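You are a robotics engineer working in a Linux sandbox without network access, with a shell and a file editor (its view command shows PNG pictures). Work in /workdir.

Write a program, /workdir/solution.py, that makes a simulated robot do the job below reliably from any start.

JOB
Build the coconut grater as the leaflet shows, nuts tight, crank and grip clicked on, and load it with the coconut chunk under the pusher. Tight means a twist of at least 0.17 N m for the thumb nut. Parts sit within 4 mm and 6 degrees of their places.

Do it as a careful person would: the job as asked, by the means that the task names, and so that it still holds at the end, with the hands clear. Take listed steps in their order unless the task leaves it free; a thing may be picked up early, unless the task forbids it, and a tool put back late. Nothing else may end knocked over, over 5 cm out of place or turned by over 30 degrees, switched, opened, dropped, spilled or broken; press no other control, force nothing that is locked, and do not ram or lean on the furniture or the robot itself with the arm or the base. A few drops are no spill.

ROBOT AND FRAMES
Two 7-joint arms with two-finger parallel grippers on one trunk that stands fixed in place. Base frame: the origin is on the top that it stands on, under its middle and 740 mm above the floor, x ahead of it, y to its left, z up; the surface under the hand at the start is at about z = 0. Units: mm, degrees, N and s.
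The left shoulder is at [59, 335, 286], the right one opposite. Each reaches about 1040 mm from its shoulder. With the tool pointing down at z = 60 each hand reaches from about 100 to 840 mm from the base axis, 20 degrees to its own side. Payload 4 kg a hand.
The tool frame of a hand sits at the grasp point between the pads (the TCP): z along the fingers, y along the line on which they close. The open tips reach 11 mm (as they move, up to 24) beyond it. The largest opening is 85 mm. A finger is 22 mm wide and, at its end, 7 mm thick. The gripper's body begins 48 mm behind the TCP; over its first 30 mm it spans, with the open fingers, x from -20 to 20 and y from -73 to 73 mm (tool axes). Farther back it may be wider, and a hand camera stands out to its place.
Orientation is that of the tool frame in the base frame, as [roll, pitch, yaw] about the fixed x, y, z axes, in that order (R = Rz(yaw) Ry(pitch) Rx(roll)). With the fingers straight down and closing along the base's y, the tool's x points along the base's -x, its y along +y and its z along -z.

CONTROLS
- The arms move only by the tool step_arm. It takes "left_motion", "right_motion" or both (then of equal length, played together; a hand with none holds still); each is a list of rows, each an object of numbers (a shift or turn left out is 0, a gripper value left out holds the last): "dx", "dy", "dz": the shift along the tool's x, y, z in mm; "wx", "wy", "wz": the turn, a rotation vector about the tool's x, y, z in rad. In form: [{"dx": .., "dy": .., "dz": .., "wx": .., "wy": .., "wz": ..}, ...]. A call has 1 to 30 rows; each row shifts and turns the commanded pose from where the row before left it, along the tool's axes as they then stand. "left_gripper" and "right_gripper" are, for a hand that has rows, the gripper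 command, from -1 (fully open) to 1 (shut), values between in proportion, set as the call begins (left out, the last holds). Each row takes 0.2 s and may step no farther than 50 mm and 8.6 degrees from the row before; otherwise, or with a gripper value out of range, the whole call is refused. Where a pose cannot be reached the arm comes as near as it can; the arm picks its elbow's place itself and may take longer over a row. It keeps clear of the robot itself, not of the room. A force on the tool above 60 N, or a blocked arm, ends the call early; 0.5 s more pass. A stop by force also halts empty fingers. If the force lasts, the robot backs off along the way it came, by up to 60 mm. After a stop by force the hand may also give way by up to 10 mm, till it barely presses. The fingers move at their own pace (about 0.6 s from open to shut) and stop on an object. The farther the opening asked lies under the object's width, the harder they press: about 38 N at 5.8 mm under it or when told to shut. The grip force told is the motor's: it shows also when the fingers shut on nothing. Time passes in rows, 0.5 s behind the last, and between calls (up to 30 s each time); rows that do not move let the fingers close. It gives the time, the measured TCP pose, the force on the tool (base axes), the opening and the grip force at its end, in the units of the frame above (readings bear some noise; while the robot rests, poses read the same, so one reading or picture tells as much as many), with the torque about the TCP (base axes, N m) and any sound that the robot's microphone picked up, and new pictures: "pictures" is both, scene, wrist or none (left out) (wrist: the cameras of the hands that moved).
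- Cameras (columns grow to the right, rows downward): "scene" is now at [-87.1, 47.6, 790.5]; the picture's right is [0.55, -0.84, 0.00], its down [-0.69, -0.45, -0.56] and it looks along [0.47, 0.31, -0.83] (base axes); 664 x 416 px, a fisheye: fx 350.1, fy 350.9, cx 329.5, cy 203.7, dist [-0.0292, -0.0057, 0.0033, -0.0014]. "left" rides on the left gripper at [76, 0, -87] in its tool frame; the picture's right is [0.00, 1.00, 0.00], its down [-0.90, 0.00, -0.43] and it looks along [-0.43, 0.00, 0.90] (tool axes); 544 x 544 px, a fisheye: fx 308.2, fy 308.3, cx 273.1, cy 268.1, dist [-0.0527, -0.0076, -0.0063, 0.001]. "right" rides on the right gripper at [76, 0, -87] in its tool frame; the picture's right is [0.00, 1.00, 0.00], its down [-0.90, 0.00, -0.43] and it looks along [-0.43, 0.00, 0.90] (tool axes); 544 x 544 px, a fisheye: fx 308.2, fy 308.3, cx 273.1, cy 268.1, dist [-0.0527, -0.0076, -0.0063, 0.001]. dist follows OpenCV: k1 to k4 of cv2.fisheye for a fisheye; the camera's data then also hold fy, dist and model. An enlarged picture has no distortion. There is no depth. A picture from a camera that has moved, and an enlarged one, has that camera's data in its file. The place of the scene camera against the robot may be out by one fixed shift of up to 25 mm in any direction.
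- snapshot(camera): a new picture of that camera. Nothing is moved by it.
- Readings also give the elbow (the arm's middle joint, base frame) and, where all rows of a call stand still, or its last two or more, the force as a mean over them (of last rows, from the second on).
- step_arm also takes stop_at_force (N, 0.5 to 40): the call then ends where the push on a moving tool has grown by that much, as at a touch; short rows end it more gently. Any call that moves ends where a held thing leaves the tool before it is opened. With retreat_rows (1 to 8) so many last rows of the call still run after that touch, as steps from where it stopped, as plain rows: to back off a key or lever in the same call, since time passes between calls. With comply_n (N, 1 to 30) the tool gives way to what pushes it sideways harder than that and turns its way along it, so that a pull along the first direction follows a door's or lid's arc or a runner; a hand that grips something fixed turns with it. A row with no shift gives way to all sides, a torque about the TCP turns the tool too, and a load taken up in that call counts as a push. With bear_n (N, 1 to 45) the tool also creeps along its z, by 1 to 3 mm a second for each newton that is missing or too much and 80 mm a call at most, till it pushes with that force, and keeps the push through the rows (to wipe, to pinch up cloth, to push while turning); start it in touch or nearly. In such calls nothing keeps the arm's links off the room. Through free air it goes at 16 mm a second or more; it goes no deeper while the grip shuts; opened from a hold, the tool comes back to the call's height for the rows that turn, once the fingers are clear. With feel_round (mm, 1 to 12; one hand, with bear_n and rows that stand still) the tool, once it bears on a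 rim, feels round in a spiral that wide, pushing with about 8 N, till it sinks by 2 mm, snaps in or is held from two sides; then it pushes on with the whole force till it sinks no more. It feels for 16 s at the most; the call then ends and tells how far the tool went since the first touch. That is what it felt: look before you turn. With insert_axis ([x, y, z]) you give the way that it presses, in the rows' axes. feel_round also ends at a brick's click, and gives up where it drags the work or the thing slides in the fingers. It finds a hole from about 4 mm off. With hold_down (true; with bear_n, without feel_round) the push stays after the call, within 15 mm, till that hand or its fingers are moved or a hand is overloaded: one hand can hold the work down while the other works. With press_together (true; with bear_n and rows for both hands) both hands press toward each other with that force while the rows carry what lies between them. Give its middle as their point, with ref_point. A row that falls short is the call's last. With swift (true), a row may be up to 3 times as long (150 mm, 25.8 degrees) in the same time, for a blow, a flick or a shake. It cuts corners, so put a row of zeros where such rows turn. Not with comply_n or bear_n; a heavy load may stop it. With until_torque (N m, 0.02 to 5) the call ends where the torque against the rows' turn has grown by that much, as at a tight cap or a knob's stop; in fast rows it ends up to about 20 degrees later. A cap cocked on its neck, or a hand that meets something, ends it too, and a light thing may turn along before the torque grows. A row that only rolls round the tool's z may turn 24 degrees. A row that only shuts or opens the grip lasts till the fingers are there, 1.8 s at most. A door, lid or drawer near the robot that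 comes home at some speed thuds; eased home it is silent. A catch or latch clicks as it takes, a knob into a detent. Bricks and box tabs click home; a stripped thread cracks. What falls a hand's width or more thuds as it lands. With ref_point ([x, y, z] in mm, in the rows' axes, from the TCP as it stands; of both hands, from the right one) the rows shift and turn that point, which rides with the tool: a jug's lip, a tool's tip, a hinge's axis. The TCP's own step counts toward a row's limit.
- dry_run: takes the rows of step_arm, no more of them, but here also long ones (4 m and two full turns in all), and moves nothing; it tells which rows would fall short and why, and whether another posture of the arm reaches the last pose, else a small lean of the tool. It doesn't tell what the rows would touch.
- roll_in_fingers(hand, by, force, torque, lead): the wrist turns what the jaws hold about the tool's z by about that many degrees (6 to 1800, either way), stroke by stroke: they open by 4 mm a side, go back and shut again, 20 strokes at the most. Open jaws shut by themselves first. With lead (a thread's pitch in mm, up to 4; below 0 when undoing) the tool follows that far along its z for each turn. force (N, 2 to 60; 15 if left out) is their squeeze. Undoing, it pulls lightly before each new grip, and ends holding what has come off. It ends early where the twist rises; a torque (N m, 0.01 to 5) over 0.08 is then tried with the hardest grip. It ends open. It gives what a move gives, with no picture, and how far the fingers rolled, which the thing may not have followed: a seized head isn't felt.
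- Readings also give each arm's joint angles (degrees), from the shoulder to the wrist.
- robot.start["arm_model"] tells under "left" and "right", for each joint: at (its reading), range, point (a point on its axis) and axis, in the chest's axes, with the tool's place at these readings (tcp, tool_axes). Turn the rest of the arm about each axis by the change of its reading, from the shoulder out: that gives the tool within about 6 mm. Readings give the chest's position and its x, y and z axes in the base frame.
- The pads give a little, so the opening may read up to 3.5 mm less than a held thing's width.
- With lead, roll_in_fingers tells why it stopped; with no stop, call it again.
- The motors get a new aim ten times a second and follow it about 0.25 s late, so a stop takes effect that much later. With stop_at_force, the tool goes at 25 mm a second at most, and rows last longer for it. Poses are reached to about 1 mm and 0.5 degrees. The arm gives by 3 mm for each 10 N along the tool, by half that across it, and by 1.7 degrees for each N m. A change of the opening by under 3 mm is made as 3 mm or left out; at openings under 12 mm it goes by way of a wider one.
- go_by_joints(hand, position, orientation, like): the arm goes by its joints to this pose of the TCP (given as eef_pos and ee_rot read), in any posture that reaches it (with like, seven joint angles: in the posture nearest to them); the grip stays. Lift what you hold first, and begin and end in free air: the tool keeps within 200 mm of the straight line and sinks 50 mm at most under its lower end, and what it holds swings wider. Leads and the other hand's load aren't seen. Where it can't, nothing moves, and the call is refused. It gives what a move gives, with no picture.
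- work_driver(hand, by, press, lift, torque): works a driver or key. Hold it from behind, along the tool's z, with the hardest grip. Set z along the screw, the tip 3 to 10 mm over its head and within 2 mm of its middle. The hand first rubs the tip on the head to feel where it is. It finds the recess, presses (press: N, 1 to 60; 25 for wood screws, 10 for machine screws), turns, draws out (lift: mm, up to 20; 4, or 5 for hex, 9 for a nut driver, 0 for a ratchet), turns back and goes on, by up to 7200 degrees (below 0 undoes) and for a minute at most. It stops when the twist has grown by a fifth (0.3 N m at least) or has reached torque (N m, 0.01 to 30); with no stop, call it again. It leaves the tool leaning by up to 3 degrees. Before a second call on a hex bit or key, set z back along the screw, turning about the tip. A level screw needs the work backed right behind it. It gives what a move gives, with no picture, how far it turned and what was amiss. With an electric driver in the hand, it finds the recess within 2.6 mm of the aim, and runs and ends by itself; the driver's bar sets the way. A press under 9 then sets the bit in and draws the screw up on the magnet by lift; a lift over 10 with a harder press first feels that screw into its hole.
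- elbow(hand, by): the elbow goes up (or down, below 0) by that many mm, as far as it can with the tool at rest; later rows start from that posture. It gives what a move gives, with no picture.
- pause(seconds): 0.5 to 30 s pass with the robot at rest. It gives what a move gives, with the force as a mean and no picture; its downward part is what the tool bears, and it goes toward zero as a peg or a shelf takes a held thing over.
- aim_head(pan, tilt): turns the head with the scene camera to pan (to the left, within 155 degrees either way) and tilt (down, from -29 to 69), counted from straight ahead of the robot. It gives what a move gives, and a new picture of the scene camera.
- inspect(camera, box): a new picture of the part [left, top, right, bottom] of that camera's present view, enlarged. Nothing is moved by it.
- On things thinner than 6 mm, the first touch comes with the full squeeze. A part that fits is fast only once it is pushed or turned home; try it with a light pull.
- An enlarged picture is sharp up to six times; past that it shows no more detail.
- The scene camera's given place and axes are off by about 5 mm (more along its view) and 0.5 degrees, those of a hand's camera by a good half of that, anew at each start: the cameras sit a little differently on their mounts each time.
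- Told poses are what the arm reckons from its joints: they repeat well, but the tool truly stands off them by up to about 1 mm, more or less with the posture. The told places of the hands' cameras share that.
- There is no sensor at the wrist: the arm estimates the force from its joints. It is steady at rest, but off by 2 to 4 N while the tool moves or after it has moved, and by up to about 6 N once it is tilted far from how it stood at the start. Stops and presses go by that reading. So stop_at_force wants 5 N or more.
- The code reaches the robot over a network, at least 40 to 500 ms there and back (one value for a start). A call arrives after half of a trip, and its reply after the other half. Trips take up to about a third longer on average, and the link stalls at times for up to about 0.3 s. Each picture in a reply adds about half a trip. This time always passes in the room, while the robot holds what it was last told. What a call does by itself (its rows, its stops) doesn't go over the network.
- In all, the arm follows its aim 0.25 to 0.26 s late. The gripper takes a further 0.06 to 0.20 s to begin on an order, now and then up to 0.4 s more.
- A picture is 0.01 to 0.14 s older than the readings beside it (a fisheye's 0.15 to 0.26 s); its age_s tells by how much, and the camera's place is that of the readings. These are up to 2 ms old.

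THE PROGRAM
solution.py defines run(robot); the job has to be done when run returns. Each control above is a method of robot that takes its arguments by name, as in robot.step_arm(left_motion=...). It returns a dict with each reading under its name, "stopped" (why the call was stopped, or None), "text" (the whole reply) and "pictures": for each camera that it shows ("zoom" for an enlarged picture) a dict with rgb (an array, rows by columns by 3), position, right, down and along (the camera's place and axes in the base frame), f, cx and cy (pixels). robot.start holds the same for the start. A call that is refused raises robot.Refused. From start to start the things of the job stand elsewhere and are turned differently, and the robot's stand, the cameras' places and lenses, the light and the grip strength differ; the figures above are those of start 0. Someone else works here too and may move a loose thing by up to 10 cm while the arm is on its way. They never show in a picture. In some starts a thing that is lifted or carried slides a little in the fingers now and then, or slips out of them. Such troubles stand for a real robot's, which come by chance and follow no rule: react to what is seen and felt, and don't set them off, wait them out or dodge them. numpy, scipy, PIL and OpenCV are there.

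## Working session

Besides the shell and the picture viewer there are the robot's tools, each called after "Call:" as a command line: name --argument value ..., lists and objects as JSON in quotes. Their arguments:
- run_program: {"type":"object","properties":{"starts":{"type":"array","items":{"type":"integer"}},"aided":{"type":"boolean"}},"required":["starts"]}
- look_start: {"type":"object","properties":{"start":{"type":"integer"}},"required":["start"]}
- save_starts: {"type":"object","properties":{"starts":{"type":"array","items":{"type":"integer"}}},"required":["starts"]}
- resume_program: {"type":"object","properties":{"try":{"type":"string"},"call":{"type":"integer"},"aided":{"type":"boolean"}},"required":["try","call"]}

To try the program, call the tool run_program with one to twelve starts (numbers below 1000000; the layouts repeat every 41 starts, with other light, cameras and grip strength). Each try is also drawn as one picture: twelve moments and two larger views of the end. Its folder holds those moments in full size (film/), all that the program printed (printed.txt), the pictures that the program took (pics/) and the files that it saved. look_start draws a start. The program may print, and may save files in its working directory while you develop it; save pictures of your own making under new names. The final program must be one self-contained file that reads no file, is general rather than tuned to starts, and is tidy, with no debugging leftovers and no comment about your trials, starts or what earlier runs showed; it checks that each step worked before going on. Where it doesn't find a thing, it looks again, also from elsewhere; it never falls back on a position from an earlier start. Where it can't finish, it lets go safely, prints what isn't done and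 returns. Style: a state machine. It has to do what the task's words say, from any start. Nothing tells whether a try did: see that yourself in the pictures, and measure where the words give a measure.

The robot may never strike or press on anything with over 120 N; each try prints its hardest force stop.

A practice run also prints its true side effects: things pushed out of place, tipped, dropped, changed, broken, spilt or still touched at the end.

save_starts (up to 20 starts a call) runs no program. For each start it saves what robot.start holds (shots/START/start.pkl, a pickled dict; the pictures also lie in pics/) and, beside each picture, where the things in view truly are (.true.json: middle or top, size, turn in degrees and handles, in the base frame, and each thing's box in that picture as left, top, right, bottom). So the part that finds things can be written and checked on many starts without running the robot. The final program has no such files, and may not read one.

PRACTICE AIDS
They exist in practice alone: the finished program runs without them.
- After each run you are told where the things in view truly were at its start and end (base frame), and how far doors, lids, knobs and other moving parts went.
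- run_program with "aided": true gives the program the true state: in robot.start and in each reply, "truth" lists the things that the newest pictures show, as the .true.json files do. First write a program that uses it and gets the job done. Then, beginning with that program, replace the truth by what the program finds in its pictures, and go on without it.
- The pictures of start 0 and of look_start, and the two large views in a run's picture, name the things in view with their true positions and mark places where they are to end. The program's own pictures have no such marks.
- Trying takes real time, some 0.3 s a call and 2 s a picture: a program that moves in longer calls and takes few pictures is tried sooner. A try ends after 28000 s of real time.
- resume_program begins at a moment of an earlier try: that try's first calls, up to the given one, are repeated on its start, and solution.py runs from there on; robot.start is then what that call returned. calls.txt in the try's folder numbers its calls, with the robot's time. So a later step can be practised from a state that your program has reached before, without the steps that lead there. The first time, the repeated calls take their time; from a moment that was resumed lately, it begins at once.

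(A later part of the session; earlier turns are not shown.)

```bash
cd /workdir && cat src/h2_survey.py src/h_scene.py
```

```text
# ----------------------------------------------------------------------------
# Reading the table from wide pictures: its edges, and what stands on it.
# ----------------------------------------------------------------------------

CELL = 3.0
PLATE = 16.0
GRID = np.stack(np.meshgrid(np.arange(-45, 780, CELL), np.arange(-720, 780, CELL), [0.0], indexing='ij'), -1)[:, :, 0]


def disc(radius):
    return cv2.getStructuringElement(cv2.MORPH_ELLIPSE, (2 * round(radius) + 1,) * 2)


def shadow(view, bodies):
    """The pixels that convex bodies, each given by its corners, cover."""
    mask = np.zeros(view.rgb.shape[:2], np.uint8)
    for corners in bodies:
        cv2.fillConvexPoly(mask, cv2.convexHull(np.clip(view.project(corners), -2000, 2000).round().astype(np.int32)), 1)
    return mask


class Overview:
    """A wide picture, sorted into wood, sharp edges, other colours, and what cannot be seen."""

    def __init__(self, view, robot):
        self.view = view
        robot = [body for body in robot if ((body - view.eye) @ view.pose[:3, 2] > 20).all()]
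        blind = cv2.dilate(shadow(view, view.screens), disc(9)) | cv2.dilate(shadow(view, robot), disc(3))
        columns, rows = np.meshgrid(*(np.arange(n) for n in view.size))
        self.seen = (blind == 0) & (np.hypot(columns - view.centre[0], rows - view.centre[1]) < 0.85 * view.focal[0])
        tone = view.smooth(0.9)
        light, red, yellow = tone.transpose(2, 0, 1)
        brownish = self.seen & (red > 12) & (yellow > 22)
        wood = np.median(tone[brownish if brownish.any() else self.seen], 0)
        self.wooden = self.seen & (yellow > 0.68 * wood[2]) & (np.abs(red - wood[1]) < 25) & (light > wood[0] - 75)
        self.foreign = self.seen & ((yellow < 0.32 * wood[2]) | (red < wood[1] - 35))
        gx, gy = (cv2.Sobel(tone, cv2.CV_32F, *order, scale=0.25) for order in ((1, 0), (0, 1)))
        slope = np.sqrt((gx ** 2 + gy ** 2).sum(2)) * self.seen
        self.edginess = slope / max(np.median(slope[self.wooden]), 2.2)

    def at(self, image, points):
        """The image's values where these points appear, and zero beyond its border."""
        pixels = self.view.project(points).round().astype(int)
        u, v = np.moveaxis(np.clip(pixels, 0, self.view.size - 1), -1, 0)
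        return image[v, u] * self.view.shows(pixels)

    def things(self, area, known=()):
        """Numbers the patches of the grid at which the picture shows something other than the known bodies."""
        unknown = cv2.dilate(shadow(self.view, known), disc(4)) == 0
        edginess = self.at(self.edginess * unknown, GRID) * area
        mask = (edginess > 2.9) | (self.at(self.foreign & unknown, GRID) & area)
        mask = binary_fill_holes(cv2.morphologyEx(mask.astype(np.uint8), cv2.MORPH_CLOSE, disc(2)))
        count, labels = cv2.connectedComponents(cv2.morphologyEx(mask.astype(np.uint8), cv2.MORPH_OPEN, disc(1)))
        return labels * (np.bincount(labels[edginess > 4], minlength=count) >= 7)[labels]

    def blobs(self, area, known):
        """The table points of each unknown thing, the largest first."""
        labels = self.things(area, known)
        return sorted((GRID[labels == k] for k in np.unique(labels) if k), key=len, reverse=True)


def table_edges(overviews):
    """The ys from the table's right edge to its left, and for each the x at which the leaflets stand."""
    xs, ys = GRID[:, 0, 0], GRID[0, :, 1]
    seen, wooden = (np.array([o.at(getattr(o, layer), GRID) for o in overviews]) for layer in ('seen', 'wooden'))
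    top = cv2.morphologyEx(wooden.any(0).astype(np.uint8), cv2.MORPH_OPEN, disc(2))
    _, labels, stats, _ = cv2.connectedComponentsWithStats(top)
    top = labels == 1 + stats[1:, cv2.CC_STAT_AREA].argmax()
    agreed = top & (wooden == seen).all(0)
    columns = np.flatnonzero(agreed[xs < 540].sum(0) > 20)
    columns = np.arange(columns[0], columns[-1] + 1)
    fronts = median_filter((top * xs[:, None]).max(0)[columns], 71, mode='reflect')
    return ys[columns], np.minimum(fronts, np.median(fronts) + 30)


def heights(overviews, area):
    """For every third grid point, how high something may stand there and yet hide no bare wood in any picture."""
    levels = np.arange(4, 200, 12)
    points = GRID[::3, ::3, None] + levels[:, None] * Z
    bare, covered = np.zeros((2, *points.shape[:3]), int)
    for overview in overviews:
        eye = overview.view.eye
        things = cv2.dilate((overview.things(area) > 0).astype(np.uint8), disc(1)) > 0
        beyond = eye + (points - eye) * eye[2] / (eye[2] - points[..., 2:])
        i, j = np.moveaxis(np.clip(np.round((beyond - GRID[0, 0])[..., :2] / CELL), 0, np.subtract(area.shape, 1)), -1, 0).astype(int)
        bare += (overview.at(overview.wooden, GRID) & ~things)[i, j]
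        covered += things[i, j]
    solid = 4 * bare <= covered
    return np.cumprod(solid, 2).sum(2) * 12.0 * (covered[..., 0] >= 2)


def boxes_round(height):
    """A few boxes that hold all that a map of heights shows."""
    cells = GRID[::3, ::3]
    found = []
    for floor, ceiling in ((0, 40), (40, 90), (90, np.inf)):
        count, labels = cv2.connectedComponents(binary_opening(height > floor, np.ones((2, 2))).astype(np.uint8), connectivity=4)
        for k in range(1, count):
            points = cells[labels == k]
            top = min(np.percentile(height[labels == k], 90) + 4, ceiling)
            found.append(box(points.min(0) + (-8, -8, floor), points.max(0) + (8, 8, top)))
    return found


# ----------------------------------------------------------------------------
# Telling which part an enlarged picture shows, and how it lies.
# ----------------------------------------------------------------------------

@dataclass(eq=False)
class Sighting:
    """A part as seen; a merit of one is as good a match as can be expected.

    share: how much of the blob it accounts for. rivals: poses on other sides that match nearly as well.
    """
    kind: Kind
    pose: np.ndarray
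    merit: float = 0.0
    share: float = 0.0
    rivals: list = field(default_factory=list)

    @property
    def middle(self):
        return apply(self.pose, self.kind.shape.middle)

    def clashes(self, other):
        """Tells whether the two would stand in one another."""
        balls = cover(self.kind.solids, self.pose)
        return Solids().add(other.pose, other.kind.solids).clearance(balls[None, :, :3], 0.4 * balls[:, 3])[0] < 0


def looks(view, colour, points):
    """Tells which of the points may have that colour."""
    light, red, yellow = view.sample(view.project(points), 0.9).T
    light = light - np.median(view.smooth(0.9)[::8, ::8, 0])
    pale = (red > -8) & (red < 24) & (yellow < 28) & (light > -45)
    return {'green': red < -8, 'white': pale, 'steel': pale,
            'brass': ((yellow > 45) & (light > -70)) | (pale & (light > 25)),
            'wood': (red > 12) & (red < 48) & (yellow > 26) & (yellow < 60) & (light > -60),
            'brown': (red > 25) & (yellow < 50)}[colour]


def merit_of(view, kind, T, score):
    """Joins the match of a part's edges with that of its colours."""
    points = kind.shape.skin(apply(inverse(T), view.eye))
    points = points[view.shows(view.project(apply(T, points))) & unhidden(apply(T, points), view.eye, view.screens)]
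    if len(points) < 40:
        return 0.0
    right = np.zeros(len(points), bool)
    for colour, start in kind.paints:
        right = np.where(points[:, 2] >= start, looks(view, colour, apply(T, points)), right)
    return score / kind.par * min(right.mean() / (0.25 if colour == 'steel' else 0.45), 1)


def on_table(kind, T, slack, turn_slack):
    """The spread for locate of a part that lies on the table."""
    return slack, slack, 0.5, 0, 0, 0 if kind.turned and abs(T[2, 2]) > 0.99 else turn_slack


def plate_blobs(view, base, known):
    """The points of the base's plate at which a picture shows something that is neither green nor one of the known bodies."""
    points = apply(base, np.stack(np.meshgrid(np.arange(-90, 91, CELL), np.arange(-54, 55, CELL), [PLATE]), -1)[:, :, 0])
    hidden = cv2.dilate(shadow(view, known) | shadow(view, view.screens), disc(3 * view.scale(base[:3, 3])))
    u, v = np.moveaxis(np.clip(view.project(points).round().astype(int), 0, view.size - 1), -1, 0)
    odd = view.shows(view.project(points)) & (hidden[v, u] == 0) & ~looks(view, 'green', points.reshape(-1, 3)).reshape(u.shape)
    count, labels = cv2.connectedComponents(binary_opening(odd, np.ones((2, 2))).astype(np.uint8))
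    return [points[labels == k] for k in range(1, count) if (labels == k).sum() >= 12]


def placements(view, kind, rest, blob):
    """The best few poses of a kind of part, resting that way, to account for a blob."""
    shape, floor = kind.shape, blob[0, 2]
    pitch = 2 * CELL if shape.radius > 60 else CELL
    around = np.concatenate([blob, *(blob + 9 * level(a) for a in range(0, 360, 60))])
    cells = np.unique(np.round(around / pitch), axis=0) * pitch
    spots = view.eye + (cells - view.eye) * (1 - apply(rest, shape.middle)[2] / (view.eye[2] - floor))
    spots[:, 2] = floor
    spots = np.roll(spots[np.linalg.norm(spots - spots.mean(0), axis=1).argsort()], len(spots) // 2, 0)
    lever = np.linalg.norm(apply(rest, shape.corners)[:, :2], axis=1).max()
    period = 360 / len(kind.symmetries) if abs(rest[2, 2]) > 0.99 else 360
    count = 1 if kind.turned and period < 360 else math.ceil(math.radians(period) * lever / (1.3 * pitch))
    best, chosen = [], []
    for yaw in np.arange(count) * period / count:
        poses = np.tile(turn(Z, yaw) @ rest, (len(spots), 1, 1))
        poses[:, :3, 3] += spots
        merit = scan(view, shape, poses, 0.6 * pitch, 110)
        best.append((merit.max(), poses[merit.argmax()]))
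    best.sort(key=lambda entry: -entry[0])
    for merit, T in best:
        if len(chosen) < 3 and merit > 0.85 * best[0][0] and all(gap(T, other)[1] > 25 for other in chosen):
            chosen.append(T)
    return chosen, 0.7 * pitch, math.degrees(0.7 * pitch / lever)


def recognise(view, blob, wanted):
    """The sighting that best accounts for a blob, from pairs of a kind and a way to rest."""
    blob = blob[view.shows(view.project(blob))]
    sightings = []
    for kind, rest in wanted if len(blob) else ():
        corners = apply(rest, kind.shape.corners)[:, :2]
        coloured = sum(looks(view, colour, blob).sum() for colour, _ in kind.paints) * CELL ** 2
        if coloured < 0.1 * ConvexHull(corners).volume or np.ptp(blob, axis=0).max() < 0.4 * np.ptp(corners, axis=0).max():
            continue
        poses, slack, turn_slack = placements(view, kind, rest, blob)
        tried = []
        for T in poses:
            T, score = locate([view], kind.shape, T, on_table(kind, T, slack, turn_slack), seeds=2)
            covered = cv2.dilate(shadow(view, [apply(T, kind.shape.corners)]), disc(6 * view.scale(T[:3, 3])))
            share = covered[tuple(view.project(blob).astype(int).T[::-1])].mean()
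            tried.append(Sighting(kind, T, merit_of(view, kind, T, score) * min(0.6 + 1.3 * share, 1), share))
        sightings += sorted(tried, key=lambda s: s.merit)[-1:]
    best = max(sightings, key=lambda s: s.merit + 0.1 * s.share + 0.001 * s.kind.shape.radius, default=None)
    if best:
        best.rivals = [s.pose for s in sightings if s is not best and s.kind is best.kind and s.merit > best.merit - 0.2]
    return best


def preference(view, kind, A, B):
    """How strongly the picture speaks for pose A and against pose B, by the edges and the paint that only one would show."""
    shape = kind.shape
    matches = [match_edges(view, shape, T, 0.8, 900) for T in (A, B)]
    pixels = [view.project(apply(T, m.points)) for T, m in zip((A, B), matches)]
    apart = np.linalg.norm(pixels[0][:, None] - pixels[1], axis=2) / matches[0].scale
    votes = [((m.weights - 0.45) * (apart.min(1 - k) > 1.6)).sum() for k, m in enumerate(matches)]
    for k, (T, other) in enumerate(((A, B), (B, A)) if kind.paints[0][0] == 'green' else ()):
        points = apply(T, shape.skin(apply(inverse(T), view.eye), 3000))
        points = points[view.shows(view.project(points)) & unhidden(points, view.eye, view.screens)]
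        shared = cv2.dilate(shadow(view, apply(other, shape.triangles)), disc(1.2 * matches[0].scale))
        u, v = view.project(points).round().astype(int).T
        votes[k] += ((looks(view, 'green', points) - 0.5) * (shared[v, u] == 0)).sum()
    return votes[0] - votes[1]


# ----------------------------------------------------------------------------
# What is known about the table: the furniture, the parts and their places.
# ----------------------------------------------------------------------------

STAND = Solids().add(np.eye(4), [
    rod(52, 0, 25), rod(30, 0, 400), rod(30, 400, 800), box((-20, -30, 0), (70, 30, 110)),
    *(rod(61, 0, 340, 60, y) for y in (330, -330))])


@dataclass(eq=False)
class Part:
    """A part, with its seat on its host and the way (in the host's frame) and length of its travel there.

    play: how far it may sit off its seat, along and about its own axes, and slack: how far at the most.
    turns: the turns about its seat in which it may be brought, if not just those in which it looks the same.
    peg: if it goes onto a peg of its host, the radius of a ball that holds this peg.
    """
    kind: Kind
    host: 'Part' = None
    seat: np.ndarray = None
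    travel: float = 0.0
    way: np.ndarray = field(default_factory=lambda: -Z)
    fastening: str = 'rests'
    turns: list = None
    swings: bool = False
    peg: float = 0.0
    play: tuple = (1.2, 1.2, 1.0, 1.2, 1.2, 2.0)
    slack: float = 3.5

    pose: np.ndarray = None
    held: np.ndarray = None
    lost: bool = True
    doubtful: bool = False
    checked: bool = False
    fitted: bool = False
    moves: int = 0
    misses: int = 0
    failures: list = field(default_factory=list)
    rivals: list = field(default_factory=list)

    @property
    def known(self):
        return not self.lost and (self.host is None or not self.fitted or self.host.known)

    @property
    def target(self):
        return self.host.pose @ self.seat

    @property
    def ideal(self):
        return self.pose if self.host is None else self.host.ideal @ self.seat

    @property
    def inward(self):
        return self.host.pose[:3, :3] @ self.way

    @property
    def peg_middle(self):
        """In the host's frame."""
        return self.seat[:3, 3] - self.way * self.travel / 2

    @property
    def swung(self):
        """By how many degrees the part stands turned about its seat."""
        return heading((inverse(self.ideal) @ self.pose)[:3, 0])

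    @property
    def upset(self):
        """Whether the part lies otherwise than usual."""
        turns = np.array(self.kind.symmetries)
        return all(((rest @ turns)[:, 2, :3] @ self.pose[2, :3]).max() < 0.9 for rest in self.kind.rests[:self.kind.usual])

    @property
    def lineage(self):
        """The parts that carry this one, from the base up, and itself."""
        return [self] if self.host is None else self.host.lineage + [self]

    @property
    def middle(self):
        return apply(self.pose, self.kind.shape.middle)

    def corners(self, T=None):
        return apply(self.pose if T is None else T, self.kind.shape.corners)

    def swing_range(self):
        """The poses to which the part may have swung since it was last seen."""
        if not self.swings:
            return [self.pose]
        angles = np.sign(self.swung or 1) * np.arange(max(abs(self.swung), 24), -36, -12)
        return [self.target @ turn(Z, angle) for angle in angles]

    def extent(self):
        return np.concatenate([self.corners(T) for T in self.swing_range()])


def leaflet():
    """The parts in the order of the leaflet's steps."""
    kinds = make_kinds()
    base = Part(kinds['base'], fitted=True, play=(2, 2, 0.5, 0, 0, 1))
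    bowl = Part(kinds['bowl'], base, shift(-33, 0, 16), 5)
    post = Part(kinds['post'], base, shift(40, 0, 16), 30, play=(0.6, 0.6, 0.4, 0.6, 0.6, 1.2))
    pin = Part(kinds['pin'], base, shift(40, -23.5, 32) @ turn(X, 90), 49, Y, 'slides', play=(0.8, 0.8, 1.5, 1, 1, 6))
    cradle = Part(kinds['cradle'], post, shift(0, 0, 85), 16, peg=22, play=(1.2, 1.2, 0.6, 1.5, 1.5, 3.5))
    drum = Part(kinds['drum'], cradle, shift(-34, 0, 49.3) @ turn(Y, 90), 25, play=(0.6, 0.6, 1.5, 0.8, 0.8, 0))
    hood = Part(kinds['hood'], cradle, shift(0, 0, 49.5), 25, play=(0.8, 0.8, 0.6, 0.7, 0.7, 1))
    nuts = [Part(kinds['nut'], cradle, shift(0, y, 57.5), 12.5, fastening='screws', turns=about_z(2), peg=10)
            for y in (-56, 56)]
    crank = Part(kinds['crank'], drum, shift(0, 0, 78.5), 14, fastening='clicks', swings=True, peg=22,
                 turns=[turn(Z, angle) for angle in range(-120, 121, 30)], play=(0.7, 0.7, 1, 1, 1, 1.5))
    grip = Part(kinds['grip'], crank, shift(69, 0, 9.2), 22.5, fastening='clicks', peg=22)
    chunk = Part(kinds['chunk'], hood, shift(0, 0, 24.5), 54, fastening='drops', play=(3.5, 3.5, 1.2, 5, 5, 6), slack=10)
    pusher = Part(kinds['pusher'], hood, shift(0, 0, 48.2), 30, fastening='drops', play=(1.2, 1.2, 1.5, 2, 2, 3), slack=5)
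    return [base, bowl, post, pin, cradle, drum, hood, *nuts, crank, grip, chunk, pusher]


class Scene:
    def __init__(self):
        self.parts = leaflet()
        self.furniture = Solids()
        self.clutter = Solids().add(np.eye(4), [box((0, -900, 0), (700, 900, 170))])
        self.area = self.heights = None
        self.lookouts, self.decoys = [], []

    @property
    def base(self):
        return self.parts[0]

    @property
    def hood(self):
        return self.parts[-1].host

    @property
    def grip(self):
        return self.parts[-3]

    @property
    def due(self):
        return next((part for part in self.parts if not part.fitted), None)

    def furnish(self, ys, fronts):
        """Sets up the walls beside the table, the leaflets that lean at its back, the stand, and a bar to winding round it."""
        left, right = ys[-1] + 8, ys[0] + 5
        self.furniture = Solids().add(np.eye(4), [
            box((-900, left, -100), (1100, left + 200, 1600)), box((-900, right - 200, -100), (1100, right, 1600)),
            box((fronts.max() + 190, -900, -100), (1200, 900, 1600)), box((-900, -30, 0), (0, 30, 900))]) + STAND
        for span in np.array_split(np.arange(len(ys)), min(len(ys), 6)):
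            self.furniture.add(shift(fronts[span].min() + 3) @ turn(Y, 26.6),
                               [box((0, ys[span[0]] - 15, -20), (120, ys[span[-1]] + 15, 300))])
        x, y = GRID[..., 0], GRID[..., 1]
        self.area = (y > right + 20) & (y < left - 16) & (x < np.interp(y, ys, fronts) - 8) & (x > -20)
        depths = 30 + (np.median(fronts) - 30) * np.array([0.25, 0.75])
        self.lookouts = [np.array([x, y, 20]) for k, y in enumerate(np.linspace(left - 155, right + 150, 4))
                         for x in np.roll(depths, k)]

    def sort_clutter(self):
        """Takes the parts that have been found off the map of heights; the rest of it is clutter."""
        cells = GRID[::3, ::3].reshape(-1, 1, 3) + np.array([8, 30, 55])[:, None] * Z
        near = self.solids(lambda part: part.known).clearance(cells, np.zeros(3)) < 22
        self.heights[near.reshape(self.heights.shape)] = 0
        self.clutter = Solids().add(np.eye(4), boxes_round(self.heights))
        for decoy in self.decoys:
            self.clutter.add(decoy.pose, decoy.kind.solids)

    def solids(self, chosen):
        solids = Solids()
        for part in self.parts:
            if part.pose is not None and part.held is None and chosen(part):
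                solids.add(part.pose, part.kind.solids)
        return solids

    def around(self, but=None):
        """All that stands round the grater."""
        return self.furniture + self.clutter + self.solids(lambda p: not p.fitted and p is not but)

    def built(self, but=None):
        return self.solids(lambda p: p.fitted and but not in p.lineage)

    def workspace(self):
        """The room that the grater will take, with that for sliding in the pin, the crank and its grip."""
        return Solids().add(self.base.pose, [box((-95, -60, 0), (95, 60, 60)), box((-5, -150, 0), (85, 70, 280)),
                                             box((85, -45, 0), (230, 45, 280))])

    def group(self, part):
        """The part and all that is fitted on it."""
        return [p for p in self.parts if p is part or (p.fitted and part in p.lineage)]

    def appearance(self, part):
        """The part's kind, in the shape that it has with all that is fitted on it."""
        group = self.group(part)
        if len(group) == 1:
            return part.kind
        pieces = [piece.placed(inverse(part.pose) @ p.pose) for p in group for piece in p.kind.shape.pieces]
        return replace(part.kind, shape=Shape(pieces))

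    def move(self, part, T):
        if part.pose is not None:
            for p in self.group(part)[1:]:
                p.pose = T @ inverse(part.pose) @ p.pose
        part.pose = T

    def ahead(self, part):
        """A copy of the scene as it will be when that part is due."""
        scene = copy.copy(self)
        scene.parts = [copy.copy(p) for p in self.parts]
        for k, p in enumerate(scene.parts[1:], 1):
            p.host = scene.parts[self.parts.index(p.host)]
            if k < self.parts.index(part) and not p.fitted:
                p.pose, p.fitted, p.held = p.target, True, None
        return scene

    def screened(self, view, *shown):
        """The view, knowing that parts near the ones shown may hide them."""
        near = [p for p in self.parts if p.known and p not in shown and np.linalg.norm(p.middle - shown[0].middle) < 260]
        twin = copy.copy(view)
        twin.screens = np.concatenate([view.screens] + [apply(p.pose, p.kind.shape.triangles) for p in near])
        return twin
```

```bash
cd /workdir && cat src/i_choice.py
```

```text
# ----------------------------------------------------------------------------
# Choosing which hand takes a part how, and whether it is set down on the way.
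# ----------------------------------------------------------------------------

LOOK = shift(0, 0, -105)
HOVER = shift(-20, 0, -65)
LEAD_IN = 9.0
STROKE = 30.0
PAD_CORNERS = Shape(pads(24)).corners
CHUTE_GRASPS = grasps((0, 0, 62), -Z, Y, 41.5, 14, (-30, -45, -15), spare=20, best_tilt=-30)
CRANK_PIN_GRASPS = grasps((0, 0, 16.5), -Y, X, 7.5, 8.5, (15, 30, 45), spare=20, best_tilt=30, side_cost=1.5)

CRAMPED = 12.0
SET_DOWN_PRICE = 6.0
FAILURE_PRICE = 4.0
TUMBLE_PRICE = 60.0


@dataclass
class Plan:
    """A hand, its grasp, which of the part's like sides it is used on, and the postures at the path's ends.

    spot: the pose in which the part is to be set down. helper: the plan for the other hand to steady the grater.
    """
    arm: Arm
    grasp: Grasp
    turned: np.ndarray
    first: np.ndarray
    last: np.ndarray
    price: float
    spot: np.ndarray = None
    helper: 'Plan' = None


@dataclass
class Ways:
    """Paths of the tool, each for one place of the part, one of its like sides and one of the grasps."""
    grasps: list
    paths: np.ndarray
    place: np.ndarray
    turned: np.ndarray
    grasp: np.ndarray
    prices: np.ndarray = None

    def priced(self, part, carrying, around, built, spare=(0, -6)):
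        """Prices the paths by the room that they leave the hand, and its load between the keys carrying.

        spare: the least room that the hand and the load must keep from the things around.
        """
        self.prices = np.full(len(self.paths), np.inf)
        for k in np.unique(self.grasp):
            grasp, live = self.grasps[k], np.flatnonzero(self.grasp == k)
            hand, load = hand_spheres(grasp.opening), cover(part.kind.solids, inverse(grasp.tool))
            live = live[above_table(self.paths[live], np.concatenate([hand, hand_spheres(grasp.width)])) > 0.3]
            self.prices[live] = grasp.cost / 2
            for spheres, keys, solids, least, wanted in ((hand, slice(None), around, spare[0], 20),
                                                         (hand, slice(None), built, 0, 5),
                                                         (load, carrying, around, spare[1], 10)):
                live = live[np.isfinite(self.prices[live])]
                if len(live):
                    room = room_for(self.paths[live, keys], spheres, solids)
                    self.prices[live] += 2 * crowding(room - least, wanted - least)
        return self


class Options:
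    """The postures in which an arm can follow ways."""

    def __init__(self, arm, ways, solids, helper=None):
        found = postures(arm, ways.paths, ways.prices, solids, 5000)
        self.arm, self.ways, self.helper = arm, ways, helper
        self.path, self.first, self.last, self.price = found.path, found.first, found.last, found.price
        self.place, self.grasp = ways.place[self.path], ways.grasp[self.path]

    def cheapest(self, places=1):
        """The least price for each place and grasp."""
        table = np.full((places, len(self.ways.grasps)), np.inf)
        np.minimum.at(table, (self.place, self.grasp), self.price)
        return table

    def plans(self, onward=0.0, spots=None):
        """The best few plans from where the arm is, at most two for a path."""
        totals = self.price + onward + effort(self.arm.joints[None], self.first)[0]
        chosen = []
        for k in np.argsort(totals)[:200]:
            if np.isfinite(totals[k]) and len(chosen) < 8 and (self.path[chosen] == self.path[k]).sum() < 2:
                chosen.append(k)
        return [Plan(self.arm, self.ways.grasps[self.grasp[k]], self.ways.turned[self.path[k]], self.first[k], self.last[k],
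                     totals[k], None if spots is None else spots[self.place[k]], self.helper) for k in chosen]


def lifted(tool):
    return moved(tool, max(70, 210 - tool[2, 3]) * Z)


def drawn_out(part, tool):
    """Where the tool goes once it has the part: up, or back out of the seat if the part is stuck on its way in."""
    off = part.pose[:3, 3] - part.target[:3, 3] if part.host is not None and part.host.fitted else 1000 * Z
    if np.linalg.norm(np.cross(off, part.way if part.host is None else part.inward)) < 6 and np.linalg.norm(off) < part.travel:
        return moved(tool, -part.inward * (part.travel + LEAD_IN))
    return lifted(tool)


def table_ways(scene, part, grasps, places=None):
    """Paths that take the part from where it lies, or from other places; backward, they put it there."""
    turns = np.array(part.kind.symmetries)
    tools = (part.pose[None] if places is None else places)[:, None, None] @ turns[:, None] @ np.array([g.tool for g in grasps])
    place, side, grasp = np.nonzero((tools[..., 2, 2] < -0.25) & (np.abs(tools[..., 2, 1]) < 0.45))
    paths = [(T @ LOOK, T, drawn_out(part, T) if places is None else lifted(T)) for T in tools[place, side, grasp]]
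    ways = Ways(grasps, np.reshape(paths, (-1, 3, 4, 4)), place, turns[side], grasp)
    around, load = scene.around(part), cover(part.kind.solids, part.pose)
    overlap = min(around.clearance(load[None, :, :3], load[:, 3])[0], 0) if places is None else 0
    return ways.priced(part, slice(1, 3), around, scene.built(part), (0, overlap - 6))


def tumble_ways(scene, part, grasp, cell):
    """Paths that let the part go just over the table, so far tilted that it falls on another side; and its poses there."""
    tools = np.array([pose(cell) @ turn(Z, yaw) @ turn(level(way), tilt) @ turn(Y, 180)
                      for yaw in range(0, 360, 45) for way in range(0, 360, 45) for tilt in (40, 52, 64)])
    lowest = (part.corners(inverse(grasp.tool)) @ tools[:, 2, :3].T).min(0)
    tools[:, 2, 3] += np.maximum(3 - lowest, 4 - above_table(tools[:, None], hand_spheres(grasp.opening)))
    spots, count = tools @ inverse(grasp.tool), len(tools)
    ways = Ways([grasp], np.array([(lifted(T), T, T @ LOOK) for T in tools]), np.arange(count),
                np.tile(np.eye(4), (count, 1, 1)), np.zeros(count, int))
    ways.priced(part, slice(0, 2), scene.around(part), scene.built(part))
    ways.prices += (tools[:, 2, 3] + lowest) / 3 + 25 * spots[:, 2, :3] @ part.pose[2, :3]
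    return ways, spots


def fit_path(part, home):
    """The tool's poses for a fitting: hovering, about to enter, letting go, drawn back."""
    before = moved(home, -part.inward * (part.travel + LEAD_IN))
    if part.fastening == 'drops':
        mouth = apply(part.host.pose, part.host.kind.shape.high * Z)[2]
        home = moved(home, max(mouth + 3 - apply(home, PAD_CORNERS)[:, 2].min(), 0) * Z)
    hover = before @ HOVER
    return moved(hover, -part.inward * max((hover - before)[:3, 3] @ part.inward, 0)), before, home, home @ LOOK


def fit_ways(scene, part, grasps, beside):
    turns = np.array(part.turns or part.kind.symmetries)
    homes = part.target @ turns[:, None] @ np.array([g.tool for g in grasps])
    side, grasp = np.nonzero((homes[..., 2, 2] < 0.1) & [g.fitting for g in grasps])
    paths = np.reshape([fit_path(part, home) for home in homes[side, grasp]], (-1, 4, 4, 4))
    ways = Ways(grasps, paths, np.zeros(len(paths), int), turns[side], grasp)
    ways.priced(part, slice(0, 3), scene.around(part) + beside, scene.built(part), (4, 4))
    if part.fastening == 'screws':
        ways.paths = np.concatenate([paths, paths[:, 2:3] @ turn(Z, STROKE), paths[:, 2:3] @ turn(Z, -STROKE)], 1)
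    return ways


def steady_plans(scene, part, arm):
    """Ways to hold the grater by its chute, leaning away from the crank."""
    hood = scene.hood
    paths = np.array([(hood.ideal @ g.tool @ LOOK, hood.ideal @ g.tool) for g in CHUTE_GRASPS])
    count = len(paths)
    ways = Ways(CHUTE_GRASPS, paths, np.zeros(count, int), np.tile(np.eye(4), (count, 1, 1)), np.arange(count))
    ways.priced(hood, slice(0, 2), scene.around(part), Solids())
    return Options(arm, ways, scene.around(part) + scene.built(part)).plans()


def handle_arc(grip):
    """How far the crank's handle is from where it hangs, at steps on its way there."""
    crank = grip.host
    places = [(crank.pose @ turn(Z, -angle) @ grip.seat)[:3, 3] for angle in np.linspace(0, crank.swung, 7)]
    return np.array(places) - places[-1]


def swing_ways(scene, beside):
    """Paths that take the crank by its handle and lead it round, the hand not turning, till it hangs."""
    grip, crank = scene.grip, scene.grip.host
    grasps = [g for g in grip.kind.grasps if g.fitting] if grip.fitted else CRANK_PIN_GRASPS
    turns = np.array(grip.kind.symmetries)
    tools = grip.ideal @ turns[:, None] @ np.array([g.tool for g in grasps])
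    side, grasp = np.nonzero(tools[..., 2, 2] < 0.1)
    arcs = [[moved(T, offset) for offset in handle_arc(grip)] for T in tools[side, grasp]]
    paths = np.array([(arc[0] @ LOOK, *arc[::2], arc[-1] @ LOOK) for arc in arcs])
    ways = Ways(grasps, paths, np.zeros(len(paths), int), turns[side], grasp)
    built = scene.built(crank).add(crank.pose, crank.kind.solids[:1])
    return ways.priced(grip, slice(1, 5), scene.around() + beside, built, (4, 0))


def free_places(scene, part):
    """Poses in which the part could lie on free patches of the table."""
    cells = GRID[::6, ::6][(scene.area & (GRID[..., 0] > 60))[::6, ::6]]
    solids = scene.around(part) + scene.workspace() + Solids(balls=[np.append(scene.due.middle, 90)] * (part is not scene.due))
    room = solids.clearance(cells[:, None] + np.array([10, 60, 150])[:, None] * Z, np.zeros(3), 200) - part.kind.shape.radius
    merit = np.where(room > 10, np.minimum(room, 85) - 0.06 * np.linalg.norm(cells - (340, 0, 0), axis=1), -np.inf)
    places = []
    for _ in range(3):
        if np.isfinite(merit.max()):
            cell = cells[merit.argmax()]
            merit[np.linalg.norm(cells - cell, axis=1) < 160] = -np.inf
            for rest in part.kind.rests:
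                period = 360 / len(part.kind.symmetries) if abs(rest[2, 2]) > 0.99 else 360
                places += [pose(cell) @ turn(Z, yaw) @ rest for yaw in np.arange(0, period, 45)]
    return np.reshape(places, (-1, 4, 4))


class Planner:
    """Finds the ways to handle one part."""

    def __init__(self, scene, part, arms):
        self.scene, self.part, self.arms = scene, part, arms
        self.due = part is scene.due
        self.later = scene.ahead(part)

    def other(self, arm):
        return self.arms[arm is self.arms[0]]

    def options(self, arm, ways):
        other = self.other(arm)
        return Options(arm, ways, self.scene.around(self.part) + self.scene.built(self.part) + arm_solids(other, other.rest))

    def at_grater(self, scene, arm, make_ways, steadied):
        """The options for work on the grater, on ways made to pass the other hand, which steadies it if that is asked."""
        part, other = scene.parts[self.scene.parts.index(self.part)], self.other(arm)
        helpers = steady_plans(scene, part, other)[::2] if steadied else [None]
        tried = []
        for helper in helpers or [None]:
            beside = arm_solids(other, other.rest, *((helper.first, helper.last) if helper else ()))
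            ways = make_ways(beside)
            ways.prices += helper.price / 2 if helper else 0.0 if helpers else np.inf
            tried.append(Options(arm, ways, scene.around(part) + scene.built(part) + beside, helper))
            if tried[-1].cheapest().min() < CRAMPED / 2:
                break
        return min(tried, key=lambda options: options.cheapest().min())

    def fittings(self, arm, grasps):
        """The options for fitting the part when it is due."""
        part = self.later.parts[self.scene.parts.index(self.part)]
        return self.at_grater(self.later, arm, partial(fit_ways, self.later, part, grasps), part.fastening == 'clicks')

    def swing_plans(self):
        """Ways to lead the crank round, the best first."""
        plans = [plan for arm in self.arms for plan in self.at_grater(self.scene, arm, partial(swing_ways, self.scene), True).plans()]
        return sorted(plans, key=lambda plan: plan.price + plan.arm.resting)

    def penalties(self, arm):
        """For each grasp, a price for the times that it has failed with this arm."""
        return np.array([FAILURE_PRICE * sum(side == arm.side and g is grasp for side, g in self.part.failures)
                         for grasp in self.part.kind.grasps])

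    def stops(self):
        """Poses to set the part down in, the price of going on from each, and the prices of each arm and grasp there."""
        grasps, places = self.part.kind.grasps, free_places(self.scene, self.part)
        ways = table_ways(self.scene, self.part, grasps, places)
        there = np.array([self.options(arm, ways).cheapest(len(places)) for arm in self.arms])
        fitting = np.array([self.fittings(arm, grasps).cheapest() + self.penalties(arm) for arm in self.arms])
        fitting = fitting if self.due else np.minimum(fitting, 40)
        onward = SET_DOWN_PRICE + (there + fitting).min((0, 2))
        again = (there + onward[:, None]).min(1, keepdims=True, initial=np.inf)
        return places, SET_DOWN_PRICE + (there + np.minimum(fitting, again)).min((0, 2)), there

    def fetchings(self):
        ways = table_ways(self.scene, self.part, self.part.kind.grasps)
        return [self.options(arm, ways) for arm in self.arms]

    def fetch_price(self):
        return min(options.cheapest().min() for options in self.fetchings())

    def fetch_plans(self):
        """Ways to fetch the part from which the job can go on, the best first."""
        fetchings, plans = self.fetchings(), []
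        for fetch in fetchings:
            fetch.price += self.penalties(fetch.arm)[fetch.grasp] + (0.0 if self.other(fetch.arm).resting else 0.7)
            if self.part is self.scene.base:
                plans += fetch.plans()
            elif self.due and len(fetch.path):
                fitting, onward = self.fittings(fetch.arm, self.part.kind.grasps), np.full(len(fetch.path), np.inf)
                for k in np.intersect1d(fetch.grasp, fitting.grasp):
                    a, b = fetch.grasp == k, fitting.grasp == k
                    onward[a] = (effort(fetch.last[a], fitting.first[b]) + fitting.price[b]).min(1)
                plans += fetch.plans(onward)
        cramped = min((plan.price for plan in plans), default=np.inf) > CRAMPED
        if cramped and not self.part.fitted and any(len(fetch.path) for fetch in fetchings):
            _, onward, there = self.stops()
            for fetch, prices in zip(fetchings, there):
                plans += fetch.plans((prices + onward[:, None]).min(0, initial=np.inf)[fetch.grasp])
                if self.due and self.part.upset and np.isfinite(onward).any():
                    plans += fetch.plans(TUMBLE_PRICE - 20 * fetch.ways.paths[fetch.path, 1, 2, 2])
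        return sorted(plans, key=lambda plan: plan.price)

    def carry_plans(self, arm, grasp):
        """Ways to fit or set down the part that the arm holds, the best first."""
        plans = self.fittings(arm, [grasp]).plans() if self.due and grasp.fitting else []
        if not plans or plans[0].price > CRAMPED / 2 + SET_DOWN_PRICE:
            places, onward, _ = self.stops()
            for fall in (0, 7, 15):
                ways = table_ways(self.scene, self.part, [grasp], shift(0, 0, fall) @ places)
                ways.paths = ways.paths[:, ::-1]
                putting = self.options(arm, ways)
                plans += putting.plans(np.minimum(onward, 2 * TUMBLE_PRICE)[putting.place], places)
                if plans:
                    break
            if len(places) and self.part.upset and all(plan.price > TUMBLE_PRICE for plan in plans):
                ways, spots = tumble_ways(self.scene, self.part, grasp, places[0, :3, 3] * (1, 1, 0))
                plans += self.options(arm, ways).plans(TUMBLE_PRICE, spots)
        return sorted(plans, key=lambda plan: plan.price)


def building_price(scene, arms, base):
    """The price of the hardest sideways fitting with the base at that pose, were no loose part in the way."""
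    scene = scene.ahead(scene.base)
    scene.move(scene.base, base)
    for part in scene.parts[1:]:
        part.pose = None
    worst = 0.0
    for part in scene.parts[:0:-1]:
        if abs((part.host.ideal[:3, :3] @ part.way)[2]) < 0.5 and np.isfinite(worst):
            planner = Planner(scene, part, arms)
            worst = max(worst, min(planner.fittings(arm, part.kind.grasps).cheapest().min() for arm in arms))
    return worst


def better_base(scene, arms):
    """A pose close by for the base, if the grater can hardly be built where it stands."""
    base = scene.base
    best, least = None, building_price(scene, arms, base.pose) - SET_DOWN_PRICE
    if least < CRAMPED - SET_DOWN_PRICE:
        return None
    poses = np.array([moved(base.pose @ turn(Z, yaw), reach * level(way)) for yaw in (0, 12, -12, 24, -24)
                      for reach, way in [(0, 0)] + [(r, w) for r in (20, 40) for w in range(0, 360, 45)]])
    fixed = scene.furniture + scene.clutter
    sides = np.array([(40, -140, 40, 0), (200, 0, 80, 0), (230, 0, 200, 0)])
    room = sum(fixed.clearance(placed(point[None], poses), np.zeros(1), 90) for point in sides)
    paths = np.stack([np.tile(base.pose, (len(poses), 1, 1)), poses], 1)
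    plate = cover(base.kind.solids[:1], np.eye(4))
    room -= np.where(room_for(paths, plate, fixed) > 2, 0, np.inf) + 25 * (room_for(paths, plate, scene.around()) < 2)
    for T in poses[np.argsort(-room)[:8]]:
        price = building_price(scene, arms, T)
        if price < least:
            best, least = T, price
    return best


def in_the_way(scene, goal):
    """The loose parts that the base would run into on its way to that pose."""
    path, plate = np.array([[scene.base.pose, goal]]), cover(scene.base.kind.solids[:1], np.eye(4))
    return [part for part in scene.parts if not part.fitted and room_for(path, plate, scene.solids(lambda p: p is part))[0] < 2]


def cornered(scene, part, arms):
    """Tells whether the grater, as it grows, will shut in a part that is still easy to take."""
    later = scene.ahead(part)
    then = Planner(later, later.parts[scene.parts.index(part)], arms).fetch_price()
    part.checked = then < CRAMPED or part.moves >= 2
    return not part.checked and Planner(scene, part, arms).fetch_price() + SET_DOWN_PRICE < then


def blockers(scene, part, arms):
    """The loose parts that stand near a part or its seat: first those whose removal alone makes way."""
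    def distance(other):
        return min(np.linalg.norm((other.middle - point)[:2]) for point in (part.middle, part.target[:3, 3] - 60 * part.inward))

    near = sorted((p for p in scene.parts if not p.fitted and p is not part and p.moves < 3 and distance(p) < 200), key=distance)
    for other in near:
        trial = scene.ahead(part)
        trial.parts[scene.parts.index(other)].pose = None
        if Planner(trial, trial.due, arms).fetch_plans():
            yield other
    yield from (other for other in near if not other.moves)
```

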